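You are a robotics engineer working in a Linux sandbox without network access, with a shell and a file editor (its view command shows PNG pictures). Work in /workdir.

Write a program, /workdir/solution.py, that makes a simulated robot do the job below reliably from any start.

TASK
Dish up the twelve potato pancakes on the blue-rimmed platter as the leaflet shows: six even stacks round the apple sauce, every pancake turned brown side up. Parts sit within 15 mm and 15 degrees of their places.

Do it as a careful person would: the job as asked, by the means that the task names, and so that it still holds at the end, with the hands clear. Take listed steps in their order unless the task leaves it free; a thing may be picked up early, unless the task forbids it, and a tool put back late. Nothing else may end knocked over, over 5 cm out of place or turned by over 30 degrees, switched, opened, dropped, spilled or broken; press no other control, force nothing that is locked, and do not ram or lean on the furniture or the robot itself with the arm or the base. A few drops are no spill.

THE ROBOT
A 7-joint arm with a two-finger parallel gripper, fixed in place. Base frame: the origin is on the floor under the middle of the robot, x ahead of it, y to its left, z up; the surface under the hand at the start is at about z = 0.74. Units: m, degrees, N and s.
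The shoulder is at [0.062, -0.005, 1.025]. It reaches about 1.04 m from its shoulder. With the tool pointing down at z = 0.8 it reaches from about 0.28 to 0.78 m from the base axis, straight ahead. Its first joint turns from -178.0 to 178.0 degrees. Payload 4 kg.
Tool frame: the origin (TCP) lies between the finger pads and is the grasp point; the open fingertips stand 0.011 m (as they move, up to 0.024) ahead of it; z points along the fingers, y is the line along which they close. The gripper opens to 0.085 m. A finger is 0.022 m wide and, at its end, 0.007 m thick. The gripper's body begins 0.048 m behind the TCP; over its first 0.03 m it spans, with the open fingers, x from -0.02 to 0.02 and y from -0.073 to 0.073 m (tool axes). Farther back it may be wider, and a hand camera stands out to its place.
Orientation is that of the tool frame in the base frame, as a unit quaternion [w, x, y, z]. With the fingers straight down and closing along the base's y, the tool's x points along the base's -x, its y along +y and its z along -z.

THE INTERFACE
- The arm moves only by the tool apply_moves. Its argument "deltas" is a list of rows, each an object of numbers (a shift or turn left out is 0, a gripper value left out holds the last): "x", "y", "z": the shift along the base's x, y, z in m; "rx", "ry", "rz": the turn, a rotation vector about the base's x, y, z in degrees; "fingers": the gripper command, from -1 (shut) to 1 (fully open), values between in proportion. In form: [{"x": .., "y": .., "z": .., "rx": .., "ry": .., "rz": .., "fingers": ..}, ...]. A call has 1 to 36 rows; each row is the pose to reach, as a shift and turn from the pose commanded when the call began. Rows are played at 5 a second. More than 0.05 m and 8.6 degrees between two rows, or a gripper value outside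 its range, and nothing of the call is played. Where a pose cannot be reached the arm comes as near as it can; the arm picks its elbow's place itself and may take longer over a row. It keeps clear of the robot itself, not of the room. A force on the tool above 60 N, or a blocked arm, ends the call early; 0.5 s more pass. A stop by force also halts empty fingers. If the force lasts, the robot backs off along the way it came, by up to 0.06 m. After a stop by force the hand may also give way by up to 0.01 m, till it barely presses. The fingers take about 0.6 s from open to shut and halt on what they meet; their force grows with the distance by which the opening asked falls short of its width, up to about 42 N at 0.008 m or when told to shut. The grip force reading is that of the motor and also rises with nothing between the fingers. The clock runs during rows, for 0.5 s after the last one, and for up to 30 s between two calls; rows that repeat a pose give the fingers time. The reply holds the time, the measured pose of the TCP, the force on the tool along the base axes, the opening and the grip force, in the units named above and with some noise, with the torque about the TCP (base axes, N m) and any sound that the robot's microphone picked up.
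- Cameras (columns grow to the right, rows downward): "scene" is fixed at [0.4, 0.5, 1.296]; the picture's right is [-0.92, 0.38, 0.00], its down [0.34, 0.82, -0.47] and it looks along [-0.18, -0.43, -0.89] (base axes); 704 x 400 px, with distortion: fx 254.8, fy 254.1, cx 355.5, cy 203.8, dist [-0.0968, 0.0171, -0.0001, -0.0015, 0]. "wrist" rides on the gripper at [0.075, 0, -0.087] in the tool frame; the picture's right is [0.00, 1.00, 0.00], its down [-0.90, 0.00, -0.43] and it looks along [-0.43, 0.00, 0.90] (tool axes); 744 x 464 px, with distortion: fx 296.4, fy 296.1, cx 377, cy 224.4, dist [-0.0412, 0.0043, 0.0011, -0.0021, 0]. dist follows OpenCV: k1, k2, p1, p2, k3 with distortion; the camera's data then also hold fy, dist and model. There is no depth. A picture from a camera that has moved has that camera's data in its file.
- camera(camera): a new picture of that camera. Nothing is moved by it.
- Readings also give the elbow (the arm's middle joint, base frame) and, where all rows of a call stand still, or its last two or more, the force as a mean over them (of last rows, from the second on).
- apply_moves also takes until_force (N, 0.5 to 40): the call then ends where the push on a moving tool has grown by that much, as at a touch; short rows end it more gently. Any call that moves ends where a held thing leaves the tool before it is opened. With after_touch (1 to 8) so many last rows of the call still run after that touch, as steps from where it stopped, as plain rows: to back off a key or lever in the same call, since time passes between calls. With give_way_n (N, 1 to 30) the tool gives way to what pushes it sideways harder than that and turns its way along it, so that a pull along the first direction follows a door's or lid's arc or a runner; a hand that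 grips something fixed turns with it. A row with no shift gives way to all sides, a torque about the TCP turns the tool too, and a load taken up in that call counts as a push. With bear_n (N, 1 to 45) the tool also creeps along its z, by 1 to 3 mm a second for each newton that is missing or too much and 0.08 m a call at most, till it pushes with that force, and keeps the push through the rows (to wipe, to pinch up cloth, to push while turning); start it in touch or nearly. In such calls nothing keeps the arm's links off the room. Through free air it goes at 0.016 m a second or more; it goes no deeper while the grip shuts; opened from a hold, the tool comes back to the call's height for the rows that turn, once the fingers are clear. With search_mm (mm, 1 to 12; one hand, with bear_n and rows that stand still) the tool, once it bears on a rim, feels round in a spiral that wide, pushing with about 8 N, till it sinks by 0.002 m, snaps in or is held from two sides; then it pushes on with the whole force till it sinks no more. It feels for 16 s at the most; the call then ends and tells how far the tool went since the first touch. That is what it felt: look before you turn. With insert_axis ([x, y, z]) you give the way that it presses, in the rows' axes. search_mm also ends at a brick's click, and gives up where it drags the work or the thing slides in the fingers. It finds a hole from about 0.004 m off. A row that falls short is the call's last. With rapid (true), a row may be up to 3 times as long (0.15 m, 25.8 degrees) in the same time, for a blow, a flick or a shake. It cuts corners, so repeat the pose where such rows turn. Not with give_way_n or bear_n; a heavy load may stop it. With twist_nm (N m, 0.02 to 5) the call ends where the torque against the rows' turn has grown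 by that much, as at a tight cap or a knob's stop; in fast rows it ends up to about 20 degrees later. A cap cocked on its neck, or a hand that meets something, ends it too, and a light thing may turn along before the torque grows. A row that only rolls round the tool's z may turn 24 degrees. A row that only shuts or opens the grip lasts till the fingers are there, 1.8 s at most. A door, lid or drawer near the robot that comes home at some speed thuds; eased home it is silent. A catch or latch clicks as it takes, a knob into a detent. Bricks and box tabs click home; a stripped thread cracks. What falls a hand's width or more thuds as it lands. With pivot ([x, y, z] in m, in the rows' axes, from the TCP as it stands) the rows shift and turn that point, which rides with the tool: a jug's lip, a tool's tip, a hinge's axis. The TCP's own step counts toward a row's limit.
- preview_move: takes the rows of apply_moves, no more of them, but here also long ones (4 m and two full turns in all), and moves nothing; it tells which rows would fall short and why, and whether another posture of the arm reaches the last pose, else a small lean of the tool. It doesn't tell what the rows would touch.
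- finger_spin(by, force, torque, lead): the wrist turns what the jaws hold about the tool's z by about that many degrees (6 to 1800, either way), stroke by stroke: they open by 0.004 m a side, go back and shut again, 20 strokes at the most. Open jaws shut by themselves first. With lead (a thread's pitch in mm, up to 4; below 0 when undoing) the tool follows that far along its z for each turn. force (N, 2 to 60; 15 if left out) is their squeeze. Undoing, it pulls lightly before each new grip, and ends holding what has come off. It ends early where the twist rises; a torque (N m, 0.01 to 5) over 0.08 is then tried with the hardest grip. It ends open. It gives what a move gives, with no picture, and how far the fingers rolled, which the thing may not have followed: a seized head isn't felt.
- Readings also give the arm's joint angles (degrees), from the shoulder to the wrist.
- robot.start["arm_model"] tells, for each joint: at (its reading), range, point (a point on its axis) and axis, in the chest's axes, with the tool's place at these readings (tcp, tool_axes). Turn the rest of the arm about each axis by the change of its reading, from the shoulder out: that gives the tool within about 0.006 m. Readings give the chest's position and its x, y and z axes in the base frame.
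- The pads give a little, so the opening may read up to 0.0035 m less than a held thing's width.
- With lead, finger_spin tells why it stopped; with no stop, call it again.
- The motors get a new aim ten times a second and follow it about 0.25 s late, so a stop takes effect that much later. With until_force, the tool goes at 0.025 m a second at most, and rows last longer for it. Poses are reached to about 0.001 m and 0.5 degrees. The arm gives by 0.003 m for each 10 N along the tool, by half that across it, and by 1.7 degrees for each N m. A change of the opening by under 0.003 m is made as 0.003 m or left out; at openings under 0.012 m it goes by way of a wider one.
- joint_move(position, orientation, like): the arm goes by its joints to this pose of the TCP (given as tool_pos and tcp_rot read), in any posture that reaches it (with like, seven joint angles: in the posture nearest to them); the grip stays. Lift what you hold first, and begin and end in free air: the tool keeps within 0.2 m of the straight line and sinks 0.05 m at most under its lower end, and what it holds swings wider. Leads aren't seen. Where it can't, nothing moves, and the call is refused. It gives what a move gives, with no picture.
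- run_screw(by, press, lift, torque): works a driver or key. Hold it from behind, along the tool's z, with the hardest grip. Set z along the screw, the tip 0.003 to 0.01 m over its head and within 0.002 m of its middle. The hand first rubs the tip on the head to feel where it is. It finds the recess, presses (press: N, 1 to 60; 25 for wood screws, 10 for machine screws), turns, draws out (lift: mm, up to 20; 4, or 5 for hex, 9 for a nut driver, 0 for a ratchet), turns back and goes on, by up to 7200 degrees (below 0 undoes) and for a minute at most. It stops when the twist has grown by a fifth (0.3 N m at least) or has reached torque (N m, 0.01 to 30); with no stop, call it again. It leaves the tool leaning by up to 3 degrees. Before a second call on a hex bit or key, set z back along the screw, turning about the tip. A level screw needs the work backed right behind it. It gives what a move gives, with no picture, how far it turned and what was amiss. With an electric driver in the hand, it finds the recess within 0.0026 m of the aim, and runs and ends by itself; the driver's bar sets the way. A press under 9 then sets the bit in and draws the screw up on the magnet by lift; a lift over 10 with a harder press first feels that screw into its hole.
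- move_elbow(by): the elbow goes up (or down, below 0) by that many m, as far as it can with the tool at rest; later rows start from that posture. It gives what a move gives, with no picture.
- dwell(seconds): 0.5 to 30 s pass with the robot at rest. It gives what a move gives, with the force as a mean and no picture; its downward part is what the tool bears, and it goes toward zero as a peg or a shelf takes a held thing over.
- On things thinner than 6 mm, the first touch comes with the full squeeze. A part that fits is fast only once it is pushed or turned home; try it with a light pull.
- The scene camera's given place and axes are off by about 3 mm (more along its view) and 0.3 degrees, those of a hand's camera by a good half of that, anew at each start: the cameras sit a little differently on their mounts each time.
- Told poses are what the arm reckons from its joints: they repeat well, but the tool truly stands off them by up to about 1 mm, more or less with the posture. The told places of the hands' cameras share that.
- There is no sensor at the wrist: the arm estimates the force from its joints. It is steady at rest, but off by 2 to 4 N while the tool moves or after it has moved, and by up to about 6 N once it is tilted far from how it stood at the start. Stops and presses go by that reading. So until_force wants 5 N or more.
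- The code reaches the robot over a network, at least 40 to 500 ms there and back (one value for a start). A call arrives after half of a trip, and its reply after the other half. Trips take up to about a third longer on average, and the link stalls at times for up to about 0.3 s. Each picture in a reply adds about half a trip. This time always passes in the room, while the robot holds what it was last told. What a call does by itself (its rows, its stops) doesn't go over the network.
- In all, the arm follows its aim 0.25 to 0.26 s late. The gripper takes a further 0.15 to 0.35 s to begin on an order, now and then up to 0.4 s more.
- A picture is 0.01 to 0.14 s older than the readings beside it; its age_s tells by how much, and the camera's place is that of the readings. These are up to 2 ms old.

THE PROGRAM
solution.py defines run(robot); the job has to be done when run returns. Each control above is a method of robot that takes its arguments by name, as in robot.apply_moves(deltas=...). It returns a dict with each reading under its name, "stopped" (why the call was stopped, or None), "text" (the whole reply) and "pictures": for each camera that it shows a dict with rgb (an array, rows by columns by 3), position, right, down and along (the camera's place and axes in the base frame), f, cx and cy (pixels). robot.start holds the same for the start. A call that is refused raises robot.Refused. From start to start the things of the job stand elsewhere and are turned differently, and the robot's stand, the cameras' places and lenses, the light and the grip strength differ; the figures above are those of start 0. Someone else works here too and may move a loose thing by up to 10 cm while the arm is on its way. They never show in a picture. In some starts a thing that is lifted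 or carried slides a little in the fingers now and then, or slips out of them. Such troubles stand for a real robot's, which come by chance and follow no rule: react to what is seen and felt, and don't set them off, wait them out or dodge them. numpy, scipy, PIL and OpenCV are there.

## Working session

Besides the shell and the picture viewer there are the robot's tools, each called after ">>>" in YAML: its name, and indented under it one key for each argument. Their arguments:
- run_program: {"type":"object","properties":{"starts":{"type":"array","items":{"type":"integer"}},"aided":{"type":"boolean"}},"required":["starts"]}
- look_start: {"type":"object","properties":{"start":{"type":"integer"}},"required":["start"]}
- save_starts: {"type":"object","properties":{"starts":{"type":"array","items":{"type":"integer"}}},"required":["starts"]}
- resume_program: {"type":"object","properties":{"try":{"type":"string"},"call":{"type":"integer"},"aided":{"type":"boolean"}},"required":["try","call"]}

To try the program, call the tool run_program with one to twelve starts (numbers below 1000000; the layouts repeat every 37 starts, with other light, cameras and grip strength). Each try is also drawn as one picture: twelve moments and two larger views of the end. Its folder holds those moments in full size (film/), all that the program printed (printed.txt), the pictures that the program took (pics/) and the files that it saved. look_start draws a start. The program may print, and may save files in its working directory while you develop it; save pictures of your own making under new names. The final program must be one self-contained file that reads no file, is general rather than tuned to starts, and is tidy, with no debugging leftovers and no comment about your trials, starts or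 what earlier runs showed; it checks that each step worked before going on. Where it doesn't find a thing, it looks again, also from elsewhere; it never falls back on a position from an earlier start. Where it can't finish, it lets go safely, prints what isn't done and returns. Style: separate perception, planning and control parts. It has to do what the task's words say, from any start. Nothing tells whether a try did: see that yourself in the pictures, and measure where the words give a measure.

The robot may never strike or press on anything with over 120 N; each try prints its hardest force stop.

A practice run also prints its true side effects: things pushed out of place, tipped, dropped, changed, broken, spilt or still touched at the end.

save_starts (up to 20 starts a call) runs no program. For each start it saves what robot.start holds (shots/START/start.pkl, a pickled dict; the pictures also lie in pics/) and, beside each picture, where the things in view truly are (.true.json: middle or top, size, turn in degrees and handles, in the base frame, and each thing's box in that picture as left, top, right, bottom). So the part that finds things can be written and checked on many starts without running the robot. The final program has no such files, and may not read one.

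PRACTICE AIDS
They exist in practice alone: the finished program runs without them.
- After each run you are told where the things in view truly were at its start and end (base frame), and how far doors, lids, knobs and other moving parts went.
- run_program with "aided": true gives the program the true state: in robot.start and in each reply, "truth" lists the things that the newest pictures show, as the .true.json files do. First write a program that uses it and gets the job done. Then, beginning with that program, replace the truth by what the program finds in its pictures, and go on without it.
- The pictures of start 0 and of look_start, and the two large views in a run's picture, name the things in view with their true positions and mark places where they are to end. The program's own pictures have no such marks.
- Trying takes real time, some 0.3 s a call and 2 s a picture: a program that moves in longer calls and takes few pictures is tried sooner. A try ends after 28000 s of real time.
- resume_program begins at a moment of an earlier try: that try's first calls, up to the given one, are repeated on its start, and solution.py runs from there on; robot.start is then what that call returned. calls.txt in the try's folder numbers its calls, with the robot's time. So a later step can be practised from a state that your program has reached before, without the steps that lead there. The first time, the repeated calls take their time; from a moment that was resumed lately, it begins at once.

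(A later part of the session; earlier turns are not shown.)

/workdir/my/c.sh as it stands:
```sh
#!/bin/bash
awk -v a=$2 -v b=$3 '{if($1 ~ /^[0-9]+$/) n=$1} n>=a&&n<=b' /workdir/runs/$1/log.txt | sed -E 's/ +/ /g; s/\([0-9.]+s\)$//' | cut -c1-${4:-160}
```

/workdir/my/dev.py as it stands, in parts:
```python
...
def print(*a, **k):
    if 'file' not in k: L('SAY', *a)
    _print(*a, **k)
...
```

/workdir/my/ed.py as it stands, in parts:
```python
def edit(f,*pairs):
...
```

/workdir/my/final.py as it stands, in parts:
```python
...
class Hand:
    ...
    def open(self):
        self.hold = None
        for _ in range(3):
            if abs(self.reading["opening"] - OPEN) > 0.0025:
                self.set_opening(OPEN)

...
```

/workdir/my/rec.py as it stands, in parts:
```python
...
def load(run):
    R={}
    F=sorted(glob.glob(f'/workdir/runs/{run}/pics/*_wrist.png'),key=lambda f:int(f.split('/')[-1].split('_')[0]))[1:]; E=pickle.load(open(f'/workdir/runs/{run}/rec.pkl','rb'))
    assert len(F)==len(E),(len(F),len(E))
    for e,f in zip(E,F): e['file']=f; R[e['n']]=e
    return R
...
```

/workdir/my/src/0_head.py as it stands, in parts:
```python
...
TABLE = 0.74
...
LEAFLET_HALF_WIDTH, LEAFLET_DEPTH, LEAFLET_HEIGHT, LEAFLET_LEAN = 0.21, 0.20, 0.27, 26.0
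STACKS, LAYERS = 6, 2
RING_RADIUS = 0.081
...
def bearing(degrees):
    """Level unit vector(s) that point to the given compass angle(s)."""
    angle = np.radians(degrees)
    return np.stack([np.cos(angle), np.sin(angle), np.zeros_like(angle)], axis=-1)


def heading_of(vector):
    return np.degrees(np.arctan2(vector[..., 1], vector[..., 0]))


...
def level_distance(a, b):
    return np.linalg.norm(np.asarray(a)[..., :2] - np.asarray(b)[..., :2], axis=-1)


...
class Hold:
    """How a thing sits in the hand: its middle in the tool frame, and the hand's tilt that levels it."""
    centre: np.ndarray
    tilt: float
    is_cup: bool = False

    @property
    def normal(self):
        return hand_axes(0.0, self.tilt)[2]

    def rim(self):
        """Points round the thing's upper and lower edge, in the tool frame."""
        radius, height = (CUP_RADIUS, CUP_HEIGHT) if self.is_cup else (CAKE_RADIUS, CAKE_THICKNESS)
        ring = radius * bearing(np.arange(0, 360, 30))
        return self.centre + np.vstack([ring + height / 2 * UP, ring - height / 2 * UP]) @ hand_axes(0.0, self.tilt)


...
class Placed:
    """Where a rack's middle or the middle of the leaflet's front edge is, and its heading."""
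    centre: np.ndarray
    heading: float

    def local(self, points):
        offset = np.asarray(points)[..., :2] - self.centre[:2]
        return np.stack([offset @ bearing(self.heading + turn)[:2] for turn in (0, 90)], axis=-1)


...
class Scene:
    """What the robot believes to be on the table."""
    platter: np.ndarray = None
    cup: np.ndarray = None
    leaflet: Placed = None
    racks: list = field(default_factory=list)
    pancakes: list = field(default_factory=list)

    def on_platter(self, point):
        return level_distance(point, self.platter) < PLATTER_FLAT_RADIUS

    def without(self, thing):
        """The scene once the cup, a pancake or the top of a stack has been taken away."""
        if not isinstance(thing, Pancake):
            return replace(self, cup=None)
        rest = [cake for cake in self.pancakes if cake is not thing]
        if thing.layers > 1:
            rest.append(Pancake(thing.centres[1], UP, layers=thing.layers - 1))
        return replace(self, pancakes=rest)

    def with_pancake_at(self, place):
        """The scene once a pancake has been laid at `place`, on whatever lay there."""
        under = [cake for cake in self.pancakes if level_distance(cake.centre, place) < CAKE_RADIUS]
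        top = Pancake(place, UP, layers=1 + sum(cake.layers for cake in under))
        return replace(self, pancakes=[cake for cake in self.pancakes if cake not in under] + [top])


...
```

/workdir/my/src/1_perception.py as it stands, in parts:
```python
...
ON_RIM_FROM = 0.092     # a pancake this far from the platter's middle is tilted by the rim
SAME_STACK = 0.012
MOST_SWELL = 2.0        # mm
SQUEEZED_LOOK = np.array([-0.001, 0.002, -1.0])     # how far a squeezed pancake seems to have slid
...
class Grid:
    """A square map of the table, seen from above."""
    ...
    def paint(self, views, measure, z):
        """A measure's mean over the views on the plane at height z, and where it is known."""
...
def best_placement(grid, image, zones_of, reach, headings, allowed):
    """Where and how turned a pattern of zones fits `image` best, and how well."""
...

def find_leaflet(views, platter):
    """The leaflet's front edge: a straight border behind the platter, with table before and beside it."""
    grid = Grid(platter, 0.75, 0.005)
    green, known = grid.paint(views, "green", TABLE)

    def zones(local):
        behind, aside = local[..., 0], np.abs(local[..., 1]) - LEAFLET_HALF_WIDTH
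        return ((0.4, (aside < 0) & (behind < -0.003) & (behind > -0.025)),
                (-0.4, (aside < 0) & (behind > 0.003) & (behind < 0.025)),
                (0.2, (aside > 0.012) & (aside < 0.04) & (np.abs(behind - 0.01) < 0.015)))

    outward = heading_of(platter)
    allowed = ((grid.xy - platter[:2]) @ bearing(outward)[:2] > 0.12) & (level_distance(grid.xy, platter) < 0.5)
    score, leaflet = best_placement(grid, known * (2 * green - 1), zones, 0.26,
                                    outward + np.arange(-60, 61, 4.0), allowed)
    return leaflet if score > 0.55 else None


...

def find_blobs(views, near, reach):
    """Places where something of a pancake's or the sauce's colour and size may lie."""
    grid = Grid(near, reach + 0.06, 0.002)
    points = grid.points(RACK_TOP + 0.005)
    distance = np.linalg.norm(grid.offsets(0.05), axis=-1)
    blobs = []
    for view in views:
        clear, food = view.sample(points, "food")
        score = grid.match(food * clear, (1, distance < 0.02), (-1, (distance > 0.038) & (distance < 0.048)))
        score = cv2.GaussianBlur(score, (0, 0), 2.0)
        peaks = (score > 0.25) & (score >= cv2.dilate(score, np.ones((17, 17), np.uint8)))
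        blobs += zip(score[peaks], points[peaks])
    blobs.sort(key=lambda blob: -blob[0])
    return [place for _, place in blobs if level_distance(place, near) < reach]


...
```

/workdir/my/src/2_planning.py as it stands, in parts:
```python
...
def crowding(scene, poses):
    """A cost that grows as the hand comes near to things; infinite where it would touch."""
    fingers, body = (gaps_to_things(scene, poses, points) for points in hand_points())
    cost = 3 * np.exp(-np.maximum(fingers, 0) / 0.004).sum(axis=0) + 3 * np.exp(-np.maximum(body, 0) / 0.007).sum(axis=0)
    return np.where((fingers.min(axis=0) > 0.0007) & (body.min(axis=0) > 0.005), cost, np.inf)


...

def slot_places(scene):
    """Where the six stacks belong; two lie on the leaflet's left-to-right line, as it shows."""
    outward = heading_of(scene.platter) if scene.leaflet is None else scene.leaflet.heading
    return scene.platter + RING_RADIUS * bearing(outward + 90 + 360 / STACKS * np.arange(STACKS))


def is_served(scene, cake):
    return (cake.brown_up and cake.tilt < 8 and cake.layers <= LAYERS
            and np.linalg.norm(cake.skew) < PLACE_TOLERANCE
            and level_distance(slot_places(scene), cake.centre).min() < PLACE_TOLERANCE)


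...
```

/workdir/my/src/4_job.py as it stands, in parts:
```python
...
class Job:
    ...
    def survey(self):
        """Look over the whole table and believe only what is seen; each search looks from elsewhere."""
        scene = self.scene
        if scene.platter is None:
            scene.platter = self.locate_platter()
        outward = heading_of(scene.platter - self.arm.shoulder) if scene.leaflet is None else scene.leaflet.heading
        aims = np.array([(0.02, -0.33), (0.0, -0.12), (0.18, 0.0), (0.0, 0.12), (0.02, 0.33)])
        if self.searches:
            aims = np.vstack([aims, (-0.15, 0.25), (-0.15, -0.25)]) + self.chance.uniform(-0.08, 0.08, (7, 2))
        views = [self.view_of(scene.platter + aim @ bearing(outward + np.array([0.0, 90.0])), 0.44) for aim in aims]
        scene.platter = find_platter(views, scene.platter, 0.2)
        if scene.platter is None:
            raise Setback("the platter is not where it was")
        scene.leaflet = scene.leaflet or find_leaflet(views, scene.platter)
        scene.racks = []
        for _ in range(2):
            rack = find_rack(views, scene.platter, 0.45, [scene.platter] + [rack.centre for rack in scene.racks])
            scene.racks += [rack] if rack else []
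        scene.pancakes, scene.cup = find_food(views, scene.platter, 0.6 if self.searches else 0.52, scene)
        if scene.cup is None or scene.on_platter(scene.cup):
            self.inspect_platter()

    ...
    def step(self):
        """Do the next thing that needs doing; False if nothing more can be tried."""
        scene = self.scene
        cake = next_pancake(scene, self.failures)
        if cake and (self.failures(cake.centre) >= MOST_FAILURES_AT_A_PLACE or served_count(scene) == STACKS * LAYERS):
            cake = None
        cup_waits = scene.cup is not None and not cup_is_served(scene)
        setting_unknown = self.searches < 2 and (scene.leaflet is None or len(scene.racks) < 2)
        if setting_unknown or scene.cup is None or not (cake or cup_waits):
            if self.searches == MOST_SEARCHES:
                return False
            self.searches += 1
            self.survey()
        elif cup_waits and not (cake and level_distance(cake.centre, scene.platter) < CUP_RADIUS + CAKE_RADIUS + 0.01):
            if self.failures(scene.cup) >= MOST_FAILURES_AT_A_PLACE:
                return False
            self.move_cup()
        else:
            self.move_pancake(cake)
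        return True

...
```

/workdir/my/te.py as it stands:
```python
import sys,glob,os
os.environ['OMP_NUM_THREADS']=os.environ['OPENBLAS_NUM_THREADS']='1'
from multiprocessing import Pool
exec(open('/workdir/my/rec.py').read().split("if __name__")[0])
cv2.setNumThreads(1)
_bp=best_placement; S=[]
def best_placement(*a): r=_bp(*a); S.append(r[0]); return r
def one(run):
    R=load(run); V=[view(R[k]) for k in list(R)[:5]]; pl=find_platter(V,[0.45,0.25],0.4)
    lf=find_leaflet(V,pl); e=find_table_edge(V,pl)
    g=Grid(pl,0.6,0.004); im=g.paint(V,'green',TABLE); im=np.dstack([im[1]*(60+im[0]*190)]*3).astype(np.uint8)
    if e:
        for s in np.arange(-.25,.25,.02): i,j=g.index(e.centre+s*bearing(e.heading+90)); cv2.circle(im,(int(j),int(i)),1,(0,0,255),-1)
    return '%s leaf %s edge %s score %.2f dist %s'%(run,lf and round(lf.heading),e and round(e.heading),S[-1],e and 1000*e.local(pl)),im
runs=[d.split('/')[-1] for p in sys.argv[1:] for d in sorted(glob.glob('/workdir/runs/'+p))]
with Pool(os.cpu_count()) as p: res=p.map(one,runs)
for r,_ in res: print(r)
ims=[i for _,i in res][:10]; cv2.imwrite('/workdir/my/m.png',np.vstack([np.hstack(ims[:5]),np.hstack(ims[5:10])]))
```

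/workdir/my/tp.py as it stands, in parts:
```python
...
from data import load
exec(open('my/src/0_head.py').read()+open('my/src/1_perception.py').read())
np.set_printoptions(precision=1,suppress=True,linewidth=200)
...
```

View /workdir/my/m.png

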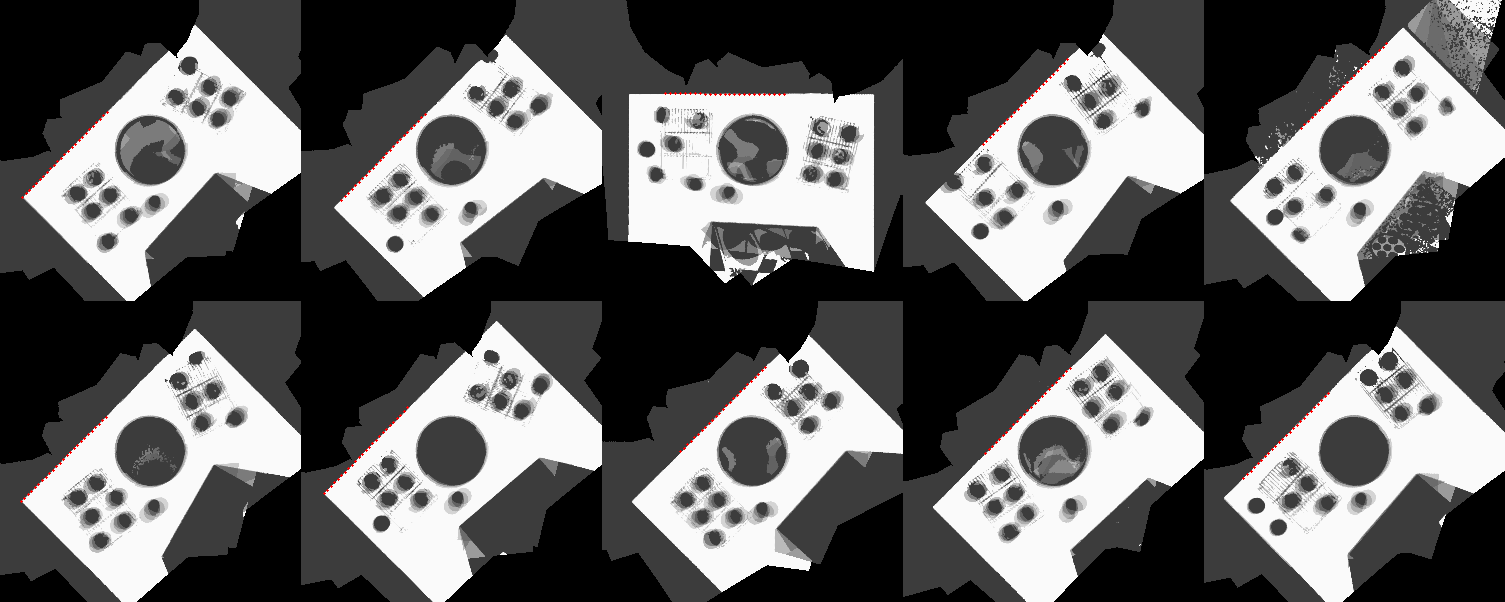

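```bash
cd /workdir && python3 - <<'E'
import sys; sys.path.insert(0,'my')
from ed import edit
edit('src/1_perception.py',
("def find_leaflet(views","def find_blobs(views",'''def find_border(views, platter, zones, side, reach):
    """A straight border of the table's green, beyond the platter (`side` 1) or before it (-1); or None."""
    grid = Grid(platter, 0.75, 0.005)
    green, known = grid.paint(views, "green", TABLE)
    outward = heading_of(platter)
    beyond = (grid.xy - platter[:2]) @ bearing(outward)[:2]
    allowed = (side * beyond > 0.12) & (level_distance(grid.xy, platter) < reach)
    score, border = best_placement(grid, known * (2 * green - 1), zones, 0.26,
                                   outward + np.arange(-60, 61, 4.0), allowed)
    return border if score > 0.55 else None


def find_leaflet(views, platter):
    """The leaflet's front edge, with table before and beside it."""
    def zones(local):
        behind, aside = local[..., 0], np.abs(local[..., 1]) - LEAFLET_HALF_WIDTH
        return ((0.4, (aside < 0) & (behind < -0.003) & (behind > -0.025)),
                (-0.4, (aside < 0) & (behind > 0.003) & (behind < 0.025)),
                (0.2, (aside > 0.012) & (aside < 0.04) & (np.abs(behind - 0.01) < 0.015)))

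    return find_border(views, platter, zones, 1, 0.5)


def find_table_edge(views, platter):
    """The table's edge on the robot's side."""
    def zones(local):
        behind, along = local[..., 0], np.abs(local[..., 1]) < 0.25
        return (0.5, along & (behind > 0) & (behind < 0.015)), (-0.5, along & (behind < 0) & (behind > -0.03))

    return find_border(views, platter, zones, -1, 0.35)


'''),
("SAME_STACK = 0.012\n","SAME_STACK = 0.012      # between the middles of its layers\n"))
edit('src/0_head.py',
('''"""Where a rack's middle or the middle of the leaflet's front edge is, and its heading."""''','''"""Where the middle of a rack or of a straight edge is, and its heading; an edge heads away from the robot."""'''),
("    leaflet: Placed = None\n","    leaflet: Placed = None\n    table_edge: Placed = None\n"),
("    def on_platter(self, point):",'''    @property
    def outward(self):
        """The heading straight across the table."""
        edge = self.table_edge or self.leaflet
        return edge.heading if edge else heading_of(self.platter)

    def on_platter(self, point):'''))
edit('src/2_planning.py',
('def slot_places(scene):','def is_served','''def slot_places(scene):
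    """Where the six stacks belong; as in the leaflet, two lie left and right of the cup."""
    return scene.platter + RING_RADIUS * bearing(scene.outward + 90 + 360 / STACKS * np.arange(STACKS))


'''),
("""    cost = 3 * np.exp(-np.maximum(fingers, 0) / 0.004).sum(axis=0) + 3 * np.exp(-np.maximum(body, 0) / 0.007).sum(axis=0)
""","""    cost = 3 * (np.exp(-np.maximum(fingers, 0) / 0.004) + np.exp(-np.maximum(body, 0) / 0.007)).sum(axis=0)
"""))
edit('src/4_job.py',
("""        outward = heading_of(scene.platter - self.arm.shoulder) if scene.leaflet is None else scene.leaflet.heading
""","""        outward = scene.outward if scene.leaflet else heading_of(scene.platter - self.arm.shoulder)
"""),
("""        scene.racks = []
""","""        scene.table_edge = scene.table_edge or find_table_edge(views, scene.platter)
        scene.racks = []
"""),
("(scene.leaflet is None or len(scene.racks) < 2)","not (scene.leaflet and scene.table_edge and len(scene.racks) == 2)"))
E
my/build.sh; awk 'length>120{print FILENAME": "FNR": "length}' my/src/*.py; python3 my/te.py '011*' '012*' '014*' '016*' '017*' | awk '{printf "%s:%s/%s/%s  ", $1,$3,$5,$7}'; my/build.sh dev; rm -rf my/src_017; cp -r my/src my/src_017
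```

```text
011_start1:48/45/0.97  011_start2:38/46/0.96  011_start22:-3/-1/0.93  011_start3:53/45/0.90  011_start32:51/45/0.90  011_start4:60/45/0.94  012_start10:41/46/0.95  012_start11:48/45/0.93  012_start13:42/45/0.95  012_start16:49/45/0.94  012_start6:32/45/0.95  012_start7:56/44/0.96  012_start8:33/45/0.95  012_start9:39/45/0.93  014_start17:58/45/0.94  014_start18:61/45/0.97  014_start20:64/46/0.97  014_start9:39/45/0.93  016_start25:30/45/0.94  016_start27:52/46/0.94  016_start28:34/45/0.96  016_start9:40/45/0.94  017_start27:52/46/0.94  017_start29:39/46/0.95  017_start30:38/46/0.94  017_start33:40/45/0.96  017_start34:51/45/0.94  
```

>>> run_program:
  starts: [35,36,5,19,24,12]
  aided: true

```text
start 35: the program ran to its end; ended at 793 s after 436 calls; force stops 0; side effects: none; picture: runs/018_start35/film.png
truly, at the start (base frame, m): round platter middle [0.383, 0.293, 0.748], turned -134.0 degrees; apple sauce cup middle [0.582, 0.365, 0.76], turned -48.0 degrees; fried potato pancake middle [0.063, 0.567, 0.764], turned 87.0 degrees; fried potato pancake middle [0.134, 0.46, 0.764], turned -16.0 degrees; fried potato pancake middle [0.173, 0.581, 0.764], turned 31.0 degrees; fried potato pancake middle [0.214, 0.501, 0.764], turned 78.0 degrees; fried potato pancake middle [0.243, 0.659, 0.764], turned 37.0 degrees; fried potato pancake middle [0.294, 0.542, 0.764], turned 172.0 degrees; fried potato pancake middle [0.465, 0.071, 0.764], turned -124.0 degrees; fried potato pancake middle [0.622, -0.032, 0.746], turned -56.0 degrees; fried potato pancake middle [0.529, 0.134, 0.764], turned -30.0 degrees; fried potato pancake middle [0.592, 0.069, 0.764], turned 17.0 degrees; fried potato pancake middle [0.594, 0.196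, 0.764], turned 64.0 degrees; fried potato pancake middle [0.725, 0.099, 0.755], turned 116.0 degrees; draining rack middle [0.194, 0.541, 0.749], turned -63.0 degrees
truly, at the end (base frame, m): round platter middle [0.383, 0.293, 0.748], turned -134.0 degrees; apple sauce cup middle [0.383, 0.293, 0.766], turned -38.0 degrees; fried potato pancake middle [0.325, 0.351, 0.764], turned 55.0 degrees; fried potato pancake middle [0.46, 0.315, 0.764], turned -87.0 degrees; fried potato pancake middle [0.304, 0.272, 0.764], turned 86.0 degrees; fried potato pancake middle [0.325, 0.351, 0.752], turned 59.0 degrees; fried potato pancake middle [0.403, 0.371, 0.752], turned -82.0 degrees; fried potato pancake middle [0.403, 0.372, 0.764], turned 85.0 degrees; fried potato pancake middle [0.363, 0.214, 0.764], turned 141.0 degrees; fried potato pancake middle [0.305, 0.272, 0.752], turned 3.0 degrees; fried potato pancake middle [0.44, 0.237, 0.752], turned -61.0 degrees; fried potato pancake middle [0.44, 0.239, 0.764], turned 18.0 degrees; fried potato pancake middle [0.46, 0.314, 0.752], turned 74.0 degrees; fried potato pancake middle [0.363, 0.215, 0.752], turned 46.0 degrees; draining rack middle [0.561, 0.101, 0.749], turned -46.0 degrees; draining rack middle [0.194, 0.541, 0.749], turned -63.0 degrees
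Looking again, because the load slipped out of the fingers.
Done: six stacks round the apple sauce.
EVAL n 12 worst mm 3 tilts 0 z [0.752, 0.764] cup [0] time 792.6

start 36: the program ran to its end; ended at 775 s after 410 calls; force stops 0; side effects: none; picture: runs/018_start36/film.png
truly, at the start (base frame, m): round platter middle [0.504, 0.301, 0.748], turned -49.0 degrees; apple sauce cup middle [0.718, 0.315, 0.76], turned -45.0 degrees; fried potato pancake middle [0.142, 0.488, 0.764], turned -16.0 degrees; fried potato pancake middle [0.222, 0.399, 0.764], turned -10.0 degrees; fried potato pancake middle [0.25, 0.523, 0.764], turned 37.0 degrees; fried potato pancake middle [0.298, 0.448, 0.764], turned 84.0 degrees; fried potato pancake middle [0.325, 0.572, 0.764], turned 131.0 degrees; fried potato pancake middle [0.374, 0.496, 0.764], turned 178.0 degrees; fried potato pancake middle [0.562, 0.053, 0.764], turned -122.0 degrees; fried potato pancake middle [0.808, 0.001, 0.746], turned 146.0 degrees; fried potato pancake middle [0.624, -0.019, 0.764], turned 154.0 degrees; fried potato pancake middle [0.69, 0.055, 0.764], turned 19.0 degrees; fried potato pancake middle [0.728, 0.222, 0.759], turned 132.0 degrees; fried potato pancake middle [0.783, 0.117, 0.764], turned -124.0 degrees; draining rack middle [0.657, 0.086, 0.749], turned -44.0 degrees
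truly, at the end (base frame, m): round platter middle [0.504, 0.301, 0.748], turned -49.0 degrees; apple sauce cup middle [0.505, 0.302, 0.766], turned 6.0 degrees; fried potato pancake middle [0.427, 0.282, 0.752], turned 4.0 degrees; fried potato pancake middle [0.524, 0.38, 0.764], turned 110.0 degrees; fried potato pancake middle [0.427, 0.283, 0.764], turned 60.0 degrees; fried potato pancake middle [0.447, 0.359, 0.752], turned 54.0 degrees; fried potato pancake middle [0.525, 0.38, 0.752], turned 112.0 degrees; fried potato pancake middle [0.447, 0.359, 0.764], turned -92.0 degrees; fried potato pancake middle [0.482, 0.224, 0.764], turned -26.0 degrees; fried potato pancake middle [0.561, 0.246, 0.764], turned -114.0 degrees; fried potato pancake middle [0.582, 0.323, 0.752], turned 173.0 degrees; fried potato pancake middle [0.582, 0.323, 0.764], turned 18.0 degrees; fried potato pancake middle [0.559, 0.247, 0.752], turned -123.0 degrees; fried potato pancake middle [0.483, 0.224, 0.752], turned -85.0 degrees; draining rack middle [0.658, 0.086, 0.749], turned -44.0 degrees; draining rack middle [0.274, 0.486, 0.749], turned -57.0 degrees
Done: six stacks round the apple sauce.
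EVAL n 12 worst mm 3 tilts 0 z [0.752, 0.764] cup [1] time 775.3

start 5: the program ran to its end; ended at 1599 s after 800 calls; force stops 0; side effects: none; picture: runs/018_start5/film.png
truly, at the start (base frame, m): round platter middle [0.462, -0.051, 0.748], turned -95.0 degrees; apple sauce cup middle [0.633, -0.2, 0.76], turned -87.0 degrees; fried potato pancake middle [0.361, 0.307, 0.764], turned 105.0 degrees; fried potato pancake middle [0.408, 0.195, 0.764], turned -40.0 degrees; fried potato pancake middle [0.492, 0.29, 0.764], turned 7.0 degrees; fried potato pancake middle [0.497, 0.2, 0.764], turned 54.0 degrees; fried potato pancake middle [0.575, 0.354, 0.758], turned 16.0 degrees; fried potato pancake middle [0.587, 0.205, 0.764], turned 148.0 degrees; fried potato pancake middle [0.355, -0.285, 0.764], turned -168.0 degrees; fried potato pancake middle [0.532, -0.473, 0.746], turned -161.0 degrees; fried potato pancake middle [0.445, -0.285, 0.764], turned -74.0 degrees; fried potato pancake middle [0.445, -0.375, 0.764], turned -27.0 degrees; fried potato pancake middle [0.535, -0.224, 0.757], turned -144.0 degrees; fried potato pancake middle [0.538, -0.356, 0.764], turned -112.0 degrees; draining rack middle [0.495, 0.245, 0.749], turned -87.0 degrees; draining rack middle [0.445, -0.33, 0.749], turned -90.0 degrees
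truly, at the end (base frame, m): round platter middle [0.462, -0.051, 0.748], turned -95.0 degrees; apple sauce cup middle [0.461, -0.05, 0.766], turned -76.0 degrees; fried potato pancake middle [0.462, 0.033, 0.764], turned 44.0 degrees; fried potato pancake middle [0.391, -0.011, 0.752], turned -89.0 degrees; fried potato pancake middle [0.393, -0.092, 0.752], turned 23.0 degrees; fried potato pancake middle [0.53, -0.009, 0.752], turned 34.0 degrees; fried potato pancake middle [0.461, 0.034, 0.752], turned -136.0 degrees; fried potato pancake middle [0.531, -0.01, 0.764], turned -7.0 degrees; fried potato pancake middle [0.464, -0.129, 0.764], turned -114.0 degrees; fried potato pancake middle [0.533, -0.091, 0.752], turned -110.0 degrees; fried potato pancake middle [0.394, -0.092, 0.764], turned 1.0 degrees; fried potato pancake middle [0.42, -0.372, 0.764], turned 115.0 degrees; fried potato pancake middle [0.464, -0.13, 0.752], turned -125.0 degrees; fried potato pancake middle [0.533, -0.089, 0.764], turned -63.0 degrees; draining rack middle [0.445, -0.33, 0.749], turned -90.0 degrees; draining rack middle [0.495, 0.245, 0.749], turned -87.0 degrees
Looking again, because the fingers got no proper grip.
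Looking again, because the load slipped out of the fingers.
Looking again, because the load slipped out of the fingers.
Looking again, because the fingers got no proper grip.
Looking again, because the fingers got no proper grip.
Looking again, because the load slipped out of the fingers.
Looking again, because the load slipped out of the fingers.
Looking again, because the load slipped out of the fingers.
Looking again, because the load slipped out of the fingers.
Looking again, because the fingers got no proper grip.
Looking again, because the fingers got no proper grip.
Looking again, because the fingers got no proper grip.
Not done: 11 of 12 pancakes are in their places, brown side up.
EVAL n 12 worst mm 244 tilts 0 z [0.752, 0.764] cup [1] time 1598.4

start 19: the program ran to its end; ended at 805 s after 433 calls; force stops 0; side effects: none; picture: runs/018_start19/film.png
truly, at the start (base frame, m): round platter middle [0.458, -0.149, 0.748], turned -93.0 degrees; apple sauce cup middle [0.63, -0.285, 0.76], turned -90.0 degrees; fried potato pancake middle [0.307, 0.199, 0.764], turned 118.0 degrees; fried potato pancake middle [0.33, 0.1, 0.764], turned -50.0 degrees; fried potato pancake middle [0.43, 0.179, 0.764], turned -3.0 degrees; fried potato pancake middle [0.419, 0.089, 0.764], turned 44.0 degrees; fried potato pancake middle [0.574, 0.169, 0.76], turned 75.0 degrees; fried potato pancake middle [0.509, 0.079, 0.764], turned 138.0 degrees; fried potato pancake middle [0.354, -0.358, 0.764], turned -169.0 degrees; fried potato pancake middle [0.352, -0.448, 0.764], turned -122.0 degrees; fried potato pancake middle [0.444, -0.359, 0.764], turned -75.0 degrees; fried potato pancake middle [0.442, -0.449, 0.764], turned -28.0 degrees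; fried potato pancake middle [0.534, -0.361, 0.764], turned 19.0 degrees; fried potato pancake middle [0.504, -0.57, 0.746], turned -81.0 degrees; draining rack middle [0.443, -0.404, 0.749], turned -91.0 degrees
truly, at the end (base frame, m): round platter middle [0.458, -0.149, 0.748], turned -93.0 degrees; apple sauce cup middle [0.459, -0.147, 0.766], turned -79.0 degrees; fried potato pancake middle [0.391, -0.105, 0.752], turned 57.0 degrees; fried potato pancake middle [0.462, -0.066, 0.764], turned -38.0 degrees; fried potato pancake middle [0.531, -0.109, 0.764], turned -161.0 degrees; fried potato pancake middle [0.461, -0.066, 0.752], turned 2.0 degrees; fried potato pancake middle [0.531, -0.109, 0.752], turned -29.0 degrees; fried potato pancake middle [0.391, -0.102, 0.764], turned 151.0 degrees; fried potato pancake middle [0.387, -0.186, 0.764], turned -88.0 degrees; fried potato pancake middle [0.387, -0.187, 0.752], turned -70.0 degrees; fried potato pancake middle [0.459, -0.227, 0.752], turned -95.0 degrees; fried potato pancake middle [0.527, -0.186, 0.764], turned -31.0 degrees; fried potato pancake middle [0.529, -0.188, 0.752], turned 39.0 degrees; fried potato pancake middle [0.46, -0.234, 0.764], turned 42.0 degrees; draining rack middle [0.443, -0.404, 0.749], turned -91.0 degrees; draining rack middle [0.424, 0.134, 0.749], turned -97.0 degrees
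Looking again, because the load slipped out of the fingers.
Done: six stacks round the apple sauce.
EVAL n 12 worst mm 7 tilts 0 z [0.752, 0.764] cup [2] time 805.0

start 24: the program ran to its end; ended at 865 s after 432 calls; force stops 0; side effects: none; picture: runs/018_start24/film.png
truly, at the start (base frame, m): round platter middle [0.419, -0.052, 0.748], turned 86.0 degrees; apple sauce cup middle [0.633, -0.192, 0.76], turned -84.0 degrees; fried potato pancake middle [0.322, 0.325, 0.764], turned -167.0 degrees; fried potato pancake middle [0.33, 0.204, 0.764], turned -51.0 degrees; fried potato pancake middle [0.432, 0.281, 0.764], turned -4.0 degrees; fried potato pancake middle [0.42, 0.192, 0.764], turned 43.0 degrees; fried potato pancake middle [0.543, 0.27, 0.764], turned -71.0 degrees; fried potato pancake middle [0.509, 0.18, 0.764], turned 137.0 degrees; fried potato pancake middle [0.332, -0.244, 0.764], turned -172.0 degrees; fried potato pancake middle [0.411, -0.468, 0.746], turned -137.0 degrees; fried potato pancake middle [0.424, -0.21, 0.764], turned 119.0 degrees; fried potato pancake middle [0.416, -0.34, 0.764], turned -31.0 degrees; fried potato pancake middle [0.514, -0.231, 0.764], turned 166.0 degrees; fried potato pancake middle [0.539, -0.328, 0.764], turned 163.0 degrees; draining rack middle [0.426, 0.236, 0.749], turned -98.0 degrees; pancake platter leaflet middle [0.842, 0.039, 0.873], turned -96.0 degrees
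truly, at the end (base frame, m): round platter middle [0.419, -0.052, 0.748], turned 86.0 degrees; apple sauce cup middle [0.419, -0.053, 0.766], turned -74.0 degrees; fried potato pancake middle [0.351, -0.014, 0.752], turned 69.0 degrees; fried potato pancake middle [0.419, 0.028, 0.764], turned -53.0 degrees; fried potato pancake middle [0.349, -0.015, 0.764], turned 34.0 degrees; fried potato pancake middle [0.49, -0.012, 0.752], turned 45.0 degrees; fried potato pancake middle [0.418, 0.031, 0.752], turned -122.0 degrees; fried potato pancake middle [0.491, -0.012, 0.764], turned 73.0 degrees; fried potato pancake middle [0.49, -0.093, 0.764], turned -67.0 degrees; fried potato pancake middle [0.421, -0.133, 0.764], turned -91.0 degrees; fried potato pancake middle [0.42, -0.132, 0.752], turned 140.0 degrees; fried potato pancake middle [0.352, -0.096, 0.764], turned -24.0 degrees; fried potato pancake middle [0.49, -0.093, 0.752], turned -175.0 degrees; fried potato pancake middle [0.351, -0.095, 0.752], turned 140.0 degrees; draining rack middle [0.419, -0.295, 0.749], turned -94.0 degrees; draining rack middle [0.426, 0.236, 0.749], turned -98.0 degrees
Looking again, because the load slipped out of the fingers.
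Done: six stacks round the apple sauce.
EVAL n 12 worst mm 5 tilts 0 z [0.752, 0.764] cup [1] time 864.2

start 12: the program ran to its end; ended at 734 s after 403 calls; force stops 0; side effects: none; picture: runs/018_start12/film.png
truly, at the start (base frame, m): round platter middle [0.402, 0.411, 0.748], turned -49.0 degrees; apple sauce cup middle [0.592, 0.422, 0.76], turned -38.0 degrees; fried potato pancake middle [0.097, 0.587, 0.764], turned -50.0 degrees; fried potato pancake middle [0.155, 0.518, 0.764], turned -3.0 degrees; fried potato pancake middle [0.165, 0.645, 0.764], turned 44.0 degrees; fried potato pancake middle [0.224, 0.577, 0.764], turned 91.0 degrees; fried potato pancake middle [0.22, 0.746, 0.764], turned 39.0 degrees; fried potato pancake middle [0.292, 0.635, 0.764], turned -175.0 degrees; fried potato pancake middle [0.516, 0.184, 0.764], turned -123.0 degrees; fried potato pancake middle [0.58, 0.121, 0.764], turned -76.0 degrees; fried potato pancake middle [0.58, 0.248, 0.764], turned -29.0 degrees; fried potato pancake middle [0.643, 0.185, 0.764], turned 18.0 degrees; fried potato pancake middle [0.643, 0.312, 0.764], turned 65.0 degrees; fried potato pancake middle [0.653, 0.064, 0.746], turned -44.0 degrees; draining rack middle [0.194, 0.611, 0.749], turned -50.0 degrees
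truly, at the end (base frame, m): round platter middle [0.402, 0.411, 0.748], turned -49.0 degrees; apple sauce cup middle [0.401, 0.412, 0.766], turned -28.0 degrees; fried potato pancake middle [0.323, 0.39, 0.752], turned -100.0 degrees; fried potato pancake middle [0.422, 0.489, 0.764], turned -11.0 degrees; fried potato pancake middle [0.324, 0.39, 0.764], turned 58.0 degrees; fried potato pancake middle [0.345, 0.467, 0.752], turned 61.0 degrees; fried potato pancake middle [0.423, 0.489, 0.752], turned 28.0 degrees; fried potato pancake middle [0.344, 0.467, 0.764], turned 15.0 degrees; fried potato pancake middle [0.38, 0.334, 0.764], turned -176.0 degrees; fried potato pancake middle [0.38, 0.333, 0.752], turned -25.0 degrees; fried potato pancake middle [0.458, 0.353, 0.752], turned 0.0 degrees; fried potato pancake middle [0.48, 0.432, 0.764], turned 50.0 degrees; fried potato pancake middle [0.481, 0.431, 0.752], turned 79.0 degrees; fried potato pancake middle [0.458, 0.352, 0.764], turned -24.0 degrees; draining rack middle [0.611, 0.217, 0.749], turned -45.0 degrees; draining rack middle [0.194, 0.611, 0.749], turned -50.0 degrees
Done: six stacks round the apple sauce.
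EVAL n 12 worst mm 2 tilts 0 z [0.752, 0.764] cup [1] time 733.4
```

```bash
cd /workdir && grep "SAY\|plan_pancake" runs/018_start5/log.txt | cut -c1-130; cat my/picks.py | head -30
```

```text
39 79s plan_pancake hd -87 tilt 2 holdtilt -30 cost 1.1 platter [ 535.8 -218.5  775.2] (0.5s)
61 124s plan_pancake hd -50 tilt 10 holdtilt -10 cost 2.3 platter [ 448.9 -287.1  782.2] (0.3s)
68 138s SAY Looking again, because the fingers got no proper grip.
88 171s plan_pancake hd 40 tilt 0 holdtilt 0 cost 2.5 platter [497.4 200.7 780.6] (0.3s)
110 211s plan_pancake hd 0 tilt 10 holdtilt -10 cost 2.4 platter [ 542.  -355.1  782.2] (0.3s)
120 230s SAY Looking again, because the load slipped out of the fingers.
140 266s plan_pancake hd -30 tilt 10 holdtilt 10 cost 1.6 platter [357.9 309.2 782.2] (0.4s)
150 288s SAY Looking again, because the load slipped out of the fingers.
170 325s plan_pancake hd 74 tilt 15 holdtilt 20 cost 2.2 platter [573.4 360.1 774.9] (0.4s)
196 380s plan_pancake hd -80 tilt 0 holdtilt 0 cost 2.5 platter [ 533.5 -472.4  762.6] (0.3s)
218 425s plan_pancake hd -40 tilt 50 holdtilt -50 cost 2.9 TURN [413.5 189.4 781.3] (0.1s)
238 476s plan_pancake hd 30 tilt 10 holdtilt -10 cost 2.3 platter [412.1 201.1 782.2] (0.3s)
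260 518s plan_pancake hd -80 tilt 50 holdtilt -50 cost 2.7 TURN [588.7 197.3 781.3] (0.1s)
280 568s plan_pancake hd 90 tilt 10 holdtilt -10 cost 2.3 platter [583.3 227.9 782.2] (0.3s)
287 582s SAY Looking again, because the fingers got no proper grip.
307 620s plan_pancake hd 130 tilt 50 holdtilt -50 cost 2.7 TURN [486.6 297.1 781.3] (0.1s)
328 667s plan_pancake hd 60 tilt 10 holdtilt -10 cost 2.3 platter [474.  249.8 782.2] (0.2s)
352 711s plan_pancake hd 230 tilt 50 holdtilt -50 cost 2.7 TURN [ 351.3 -291.1  781.3] (0.1s)
372 762s plan_pancake hd -70 tilt 10 holdtilt -10 cost 2.4 platter [ 363.6 -324.7  782.2] (0.5s)
395 806s plan_pancake hd 220 tilt 50 holdtilt -50 cost 2.7 TURN [ 440.1 -379.7  781.3] (0.1s)
415 857s plan_pancake hd -60 tilt 10 holdtilt -10 cost 2.3 platter [ 419.1 -373.3  782.2] (0.3s)
422 873s SAY Looking again, because the fingers got no proper grip.
442 909s plan_pancake hd -50 tilt 10 holdtilt -10 cost 2.4 platter [ 450.1 -286.9  782.2] (0.5s)
452 928s SAY Looking again, because the load slipped out of the fingers.
472 961s plan_pancake hd 90 tilt 10 holdtilt -10 cost 2.3 platter [586.6 228.3 782.2] (0.3s)
494 1003s plan_pancake hd -80 tilt 10 holdtilt -10 cost 2.3 platter [ 537.9 -359.6  782.2] (0.4s)
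516 1045s plan_pancake hd -60 tilt 10 holdtilt -10 cost 2.3 platter [ 420.7 -374.   782.2] (0.3s)
526 1064s SAY Looking again, because the load slipped out of the fingers.
546 1100s plan_pancake hd -30 tilt 10 holdtilt 10 cost 2.0 platter [357.7 307.8 782.2] (0.4s)
569 1152s plan_pancake hd 260 tilt 10 holdtilt -10 cost 2.3 platter [ 447.1 -288.   782.2] (0.4s)
579 1171s SAY Looking again, because the load slipped out of the fingers.
599 1206s plan_pancake hd 270 tilt 10 holdtilt -10 cost 2.2 platter [ 419.3 -375.4  782.2] (0.4s)
609 1225s SAY Looking again, because the load slipped out of the fingers.
629 1259s plan_pancake hd 240 tilt 10 holdtilt -10 cost 2.3 platter [ 445.9 -286.7  782.2] (0.5s)
636 1276s SAY Looking again, because the fingers got no proper grip.
656 1314s plan_pancake hd -40 tilt 10 holdtilt -10 cost 2.4 platter [ 420.6 -374.3  782.2] (0.4s)
663 1329s SAY Looking again, because the fingers got no proper grip.
683 1364s plan_pancake hd -70 tilt 20 holdtilt -20 cost 2.3 platter [ 450.7 -285.9  783.1] (0.5s)
705 1409s plan_pancake hd -50 tilt 10 holdtilt -10 cost 2.2 platter [ 421.1 -375.9  782.2] (0.3s)
712 1423s SAY Looking again, because the fingers got no proper grip.
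800 1598s SAY Not done: 11 of 12 pancakes are in their places, brown side up.
800 1598s SAY EVAL n 12 worst mm 244 tilts 0 z [0.752, 0.764] cup [1] time 1598.4
import sys,re,numpy as np,glob
for f in sorted(sum([glob.glob(f'/workdir/runs/{p}/log.txt') for p in sys.argv[1:]],[])):
    L=open(f).read().split('\n'); print(f.split('/')[-2])
    for i,l in enumerate(L):
        if 'plan_pancake' in l and 'None' not in l:
            m=re.search(r'^(\d+).*tilt (\S+) holdtilt (\S+) cost (\S+) (\w+) \[(.*)\]',l); goal=np.array(m[6].split(),float)
            rd=[];fits=[];end=''
            for k in L[i+1:i+40]:
                if 'find_food' in k or 'plan_pancake' in k: break
                if 'SAY' in k: end=k.split('because')[-1][:40]; break
                if 'fit_in_hand' in k: fits.append(re.sub(r'\s+',' ',k.split('fit_in_hand')[1].split('(')[0]))
                r=re.search(r'\. (\w+) \[(.*?)\] .* F \[(.*?)\] op (\S+) (\S+)(.*)',k)
                if r: rd.append((r[1],1000*np.array(eval(r[2])),np.array(eval(r[3])),float(r[4]),float(r[5]),'stopped' in r[6]))
            so=[j for j,r in enumerate(rd) if r[0]=='set_opening']
            if not so: print(m[1],m[5],end); continue
            a=rd[so[0]-1]; j=so[0]
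            while j+1<len(rd) and rd[j+1][0]=='set_opening': j+=1
            b=rd[j]
            print('%s %s t%s/%s z%.0f dz %.1f %.1f F %.1f %.1f g %.1f n%d'%(m[1],m[5][:4],m[2],m[3],goal[2],a[1][2]-goal[2],b[1][2]-goal[2],a[2][2],b[2][2],b[4],j-so[0]+1),'|'.join(fits[:2]),end)
```

```bash
cd /workdir && python3 my/picks.py '018_start5' | cut -c1-170; for n in 64 418 659 708; do my/c.sh 018_start5 $n $((n+4)) 150; echo; done; my/c.sh 018_start5 518 526 170;  my/c.sh 018_start5 601 609 170
```

```text
018_start5
39 plat t2/-30 z775 dz -0.5 0.5 F -0.3 1.5 g 2.8 n1  [0.5 0. 3. 2.8] true [0.1 0.2 1.2] tilt 4  
61 plat t10/-10 z782 dz -0.2 2.5 F 1.0 1.8 g 4.3 n1   the fingers got no proper grip.
88 plat t0/0 z781 dz -0.0 1.2 F -0.8 2.3 g 2.6 n1  [-2.4 0. 3.8 1.1] true [-1.6 -0.3 0.6] tilt 0  
110 plat t10/-10 z782 dz 0.0 2.4 F -1.5 3.4 g 4.7 n1   the load slipped out of the fingers.
140 plat t10/10 z782 dz 0.3 0.9 F 0.4 2.5 g 5.5 n1   the load slipped out of the fingers.
170 plat t15/20 z775 dz 0.8 0.8 F -1.8 -1.6 g 2.3 n1  [ 1.4 0. 4.9 -1.5] true [-0.5 -0.7 3.4] tilt 0 | [-1.2 0. 1.6 2.2] true [-2.1 -1.2 -1.8] tilt 1  
196 plat t0/0 z763 dz -0.1 0.5 F -1.7 1.5 g 2.0 n1  [-0.2 0. 3.6 -2. ] true [0.5 0.4 0.4] tilt 0  
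218 TURN t50/-50 z781 dz 0.0 0.7 F 0.6 3.0 g 2.4 n1  [ 2.6 0. 0.2 -0.6] true [0.6 0.5 1.3] tilt 66  
238 plat t10/-10 z782 dz 0.0 0.6 F -2.2 0.4 g 2.8 n1  [-0.7 0. 3.2 0.1] true [ 0.2 -0.6 0.8] tilt 1  
260 TURN t50/-50 z781 dz -0.1 0.6 F 0.7 2.8 g 2.9 n1  [ 2.6 0. 0.1 -1. ] true [0.2 0.7 2.3] tilt 66  
280 plat t10/-10 z782 dz 0.8 3.6 F -0.5 2.2 g 3.8 n1   the fingers got no proper grip.
307 TURN t50/-50 z781 dz 0.0 1.1 F -2.4 0.4 g 1.9 n1  [ 3.2 0. 0.5 -0.3] true [0.4 0.1 2. ] tilt 66  
328 plat t10/-10 z782 dz 0.2 0.9 F 0.4 2.7 g 2.2 n1  [-1.1 0. 3.7 -0.9] true [0.4 0.4 1.2] tilt 0  
352 TURN t50/-50 z781 dz 0.1 0.7 F 0.0 1.0 g 2.8 n1  [ 3.7 0. -0.8 -0.9] true [1.7 0.7 0.4] tilt 66  
372 plat t10/-10 z782 dz 0.3 0.2 F -1.0 -1.6 g 0.9 n1  None true [-0.2 -0.6 0.7] tilt 0  
395 TURN t50/-50 z781 dz -0.3 0.2 F 0.8 2.4 g 2.6 n1  [ 3. 0. -0.2 0.5] true [1.6 0.7 0.6] tilt 66  
415 plat t10/-10 z782 dz -0.6 2.4 F -2.0 3.7 g 3.9 n1   the fingers got no proper grip.
442 plat t10/-10 z782 dz -0.1 1.3 F 0.3 2.0 g 4.5 n1   the load slipped out of the fingers.
472 plat t10/-10 z782 dz 0.1 1.0 F -1.0 1.7 g 3.0 n1  None true [-0.3 -0.1 1.4] tilt 0  
494 plat t10/-10 z782 dz 0.5 1.3 F -2.0 0.8 g 2.6 n1  None true [-0.1 0.3 2.2] tilt 0  
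516 plat t10/-10 z782 dz 0.1 1.2 F -0.6 0.8 g 4.2 n1   the load slipped out of the fingers.
546 plat t10/10 z782 dz -0.2 -0.3 F -1.4 -1.4 g 4.3 n1  [0.9 0. 3.3 2.1] true [-0.2 -0.1 0.2] tilt 0  
569 plat t10/-10 z782 dz 0.1 1.8 F -2.2 1.2 g 4.6 n1   the load slipped out of the fingers.
599 plat t10/-10 z782 dz 0.6 1.4 F -0.5 -0.9 g 4.7 n1   the load slipped out of the fingers.
629 plat t10/-10 z782 dz 0.5 3.6 F -0.4 3.9 g 2.8 n1   the fingers got no proper grip.
656 plat t10/-10 z782 dz 0.6 4.2 F -0.6 2.2 g 2.6 n1   the fingers got no proper grip.
683 plat t20/-20 z783 dz 0.9 0.9 F -1.5 0.9 g 2.8 n1  [-0.3 0. 1.3 0.1] true [0.2 0.6 1.3] tilt 0  
705 plat t10/-10 z782 dz -0.1 5.7 F -1.8 0.9 g 1.5 n1   the fingers got no proper grip.
64 129s lies_as_believed True 
65 134s . creep [0.4491, -0.2873, 0.782] [-37 48 1 87 -4 55 -10] F [-0.9, 1.6, 1.0] op 0.0728 0.0 
66 136s . set_opening [0.4497, -0.288, 0.7847] [-37 48 2 87 -4 55 -10] F [1.4, -2.2, 1.8] op 0.054 4.3 
67 137s . grip [0.4497, -0.2879, 0.7847] [-37 48 2 87 -4 55 -10] F [1.1, -2.1, 1.9] op 0.054 3.9 
68 138s . grip [0.4499, -0.2877, 0.7849] [-37 47 2 87 -4 55 -10] F [1.1, -1.5, 2.0] op 0.054 3.8 
68 138s SAY Looking again, because the fingers got no proper grip.

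418 864s lies_as_believed True 
419 868s . creep [0.4191, -0.3739, 0.7816] [-47 52 1 78 -4 60 -10] F [0.8, -1.6, -2.0] op 0.0724 0.2 
420 870s . set_opening [0.4197, -0.3748, 0.7846] [-47 51 1 78 -4 61 -10] F [2.0, 0.2, 3.7] op 0.054 3.9 
421 872s . grip [0.4197, -0.3748, 0.7846] [-47 51 1 78 -4 61 -10] F [2.2, 0.3, 3.9] op 0.054 4.2 
422 873s . grip [0.4197, -0.3748, 0.7846] [-47 51 1 78 -4 61 -10] F [2.1, 0.1, 3.9] op 0.054 3.3 
422 873s SAY Looking again, because the fingers got no proper grip.

659 1320s lies_as_believed True 
660 1324s . creep [0.4202, -0.3745, 0.7828] [-46 52 0 78 1 60 5] F [0.9, 1.6, -0.6] op 0.0724 0.0 
661 1326s . set_opening [0.4219, -0.3747, 0.7864] [-45 51 0 78 1 61 5] F [-0.1, -0.4, 2.2] op 0.0532 2.6 
662 1328s . grip [0.4219, -0.3745, 0.7862] [-45 51 0 78 1 61 5] F [0.0, -0.2, 2.5] op 0.0532 3.0 
663 1329s . grip [0.4219, -0.3746, 0.7862] [-45 51 0 78 1 61 5] F [0.1, -0.4, 2.6] op 0.0532 2.9 
663 1329s SAY Looking again, because the fingers got no proper grip.

708 1414s lies_as_believed True 
709 1418s . creep [0.4212, -0.3759, 0.7821] [-46 52 0 77 -1 61 -2] F [0.3, -1.0, -1.8] op 0.072 0.1 
710 1421s . set_opening [0.4224, -0.3781, 0.7879] [-47 51 0 77 -1 61 -2] F [-0.3, -1.9, 0.9] op 0.0519 1.5 stopped in row 4: the held thing left the t
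711 1422s . grip [0.4224, -0.3781, 0.788] [-47 51 0 77 -1 61 -2] F [-0.3, -2.1, 2.4] op 0.0524 1.5 
712 1423s . grip [0.4225, -0.3781, 0.788] [-47 51 0 77 -1 61 -2] F [-0.2, -2.0, 2.2] op 0.0524 1.3 
712 1423s SAY Looking again, because the fingers got no proper grip.

518 1051s . approach [0.4205, -0.3743, 0.7992] [-47 50 2 77 -4 62 -10] F [1.4, -1.4, -0.8] op 0.0724 0.0 
519 1051s lies_as_believed True 
520 1055s . creep [0.4208, -0.373, 0.7823] [-47 51 2 78 -4 60 -10] F [-0.2, 1.6, -0.6] op 0.0724 0.2 
521 1058s . set_opening [0.4208, -0.3738, 0.7834] [-46 51 2 78 -4 60 -10] F [0.3, 0.2, 0.8] op 0.0536 4.2 
522 1059s . grip [0.4209, -0.3738, 0.7834] [-46 51 2 78 -4 60 -10] F [0.5, 0.1, 0.7] op 0.0536 4.2 
523 1060s . grip [0.4209, -0.3738, 0.7834] [-46 51 2 78 -4 60 -10] F [0.3, 0.1, 0.5] op 0.0536 4.3 
524 1061s . slide [0.4209, -0.3734, 0.8096] [-46 49 2 77 -4 63 -10] F [-1.2, -0.3, -2.2] op 0.0508 0.0 stopped in row 4: the held thing left the tool; the commande
525 1062s . slide [0.4209, -0.3734, 0.8096] [-46 49 2 77 -4 64 -10] F [-1.3, -0.5, -2.2] op 0.0508 0.1 
526 1064s . slide [0.4209, -0.3734, 0.8096] [-46 49 2 77 -4 64 -10] F [-1.4, -0.5, -2.3] op 0.0508 0.1 
526 1064s SAY Looking again, because the load slipped out of the fingers.
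601 1212s . approach [0.419, -0.3751, 0.7987] [-50 49 1 81 -8 58 -35] F [1.2, -0.6, -0.1] op 0.072 0.0 
602 1212s lies_as_believed True 
603 1216s . creep [0.4194, -0.3756, 0.7828] [-50 50 1 81 -8 57 -35] F [-0.4, -1.2, -0.5] op 0.072 0.1 
604 1219s . set_opening [0.4202, -0.376, 0.7836] [-50 50 1 80 -8 58 -35] F [0.1, 0.8, -0.9] op 0.054 4.7 
605 1220s . grip [0.4201, -0.376, 0.7836] [-50 50 1 80 -8 58 -35] F [-0.1, 0.7, -0.8] op 0.0536 4.3 
606 1221s . grip [0.4201, -0.376, 0.7836] [-50 50 1 80 -8 58 -35] F [-0.1, 0.8, -0.7] op 0.0536 4.1 
607 1223s . slide [0.4198, -0.3767, 0.8131] [-50 48 1 80 -8 61 -35] F [0.8, -1.5, 0.2] op 0.0508 0.1 stopped in row 4: the held thing left the tool; the commande
608 1224s . slide [0.4194, -0.3762, 0.8132] [-50 48 1 80 -8 61 -35] F [-0.4, 0.0, -1.3] op 0.0508 0.0 
609 1225s . slide [0.4195, -0.3762, 0.8131] [-50 48 1 80 -8 61 -35] F [-0.4, -0.1, -1.4] op 0.0508 0.1 
609 1225s SAY Looking again, because the load slipped out of the fingers.
```

```bash
cd /workdir && python3 - <<'E'
exec(open('my/rec.py').read().split("if __name__")[0])
R=load('018_start5'); print([n for n in R if 'pick' in R[n]['caller']])
E
grep -A4 "^\(61\|415\|516\|599\|656\|705\|683\|442\) .*find_food" runs/018_start5/log.txt | grep "^  *\[4[12459]" | cut -c1-110
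```

```text
[19, 42, 64, 91, 113, 143, 173, 199, 221, 241, 263, 283, 310, 331, 355, 375, 398, 418, 445, 475, 497, 519, 549, 572, 602, 632, 659, 686, 708]
```

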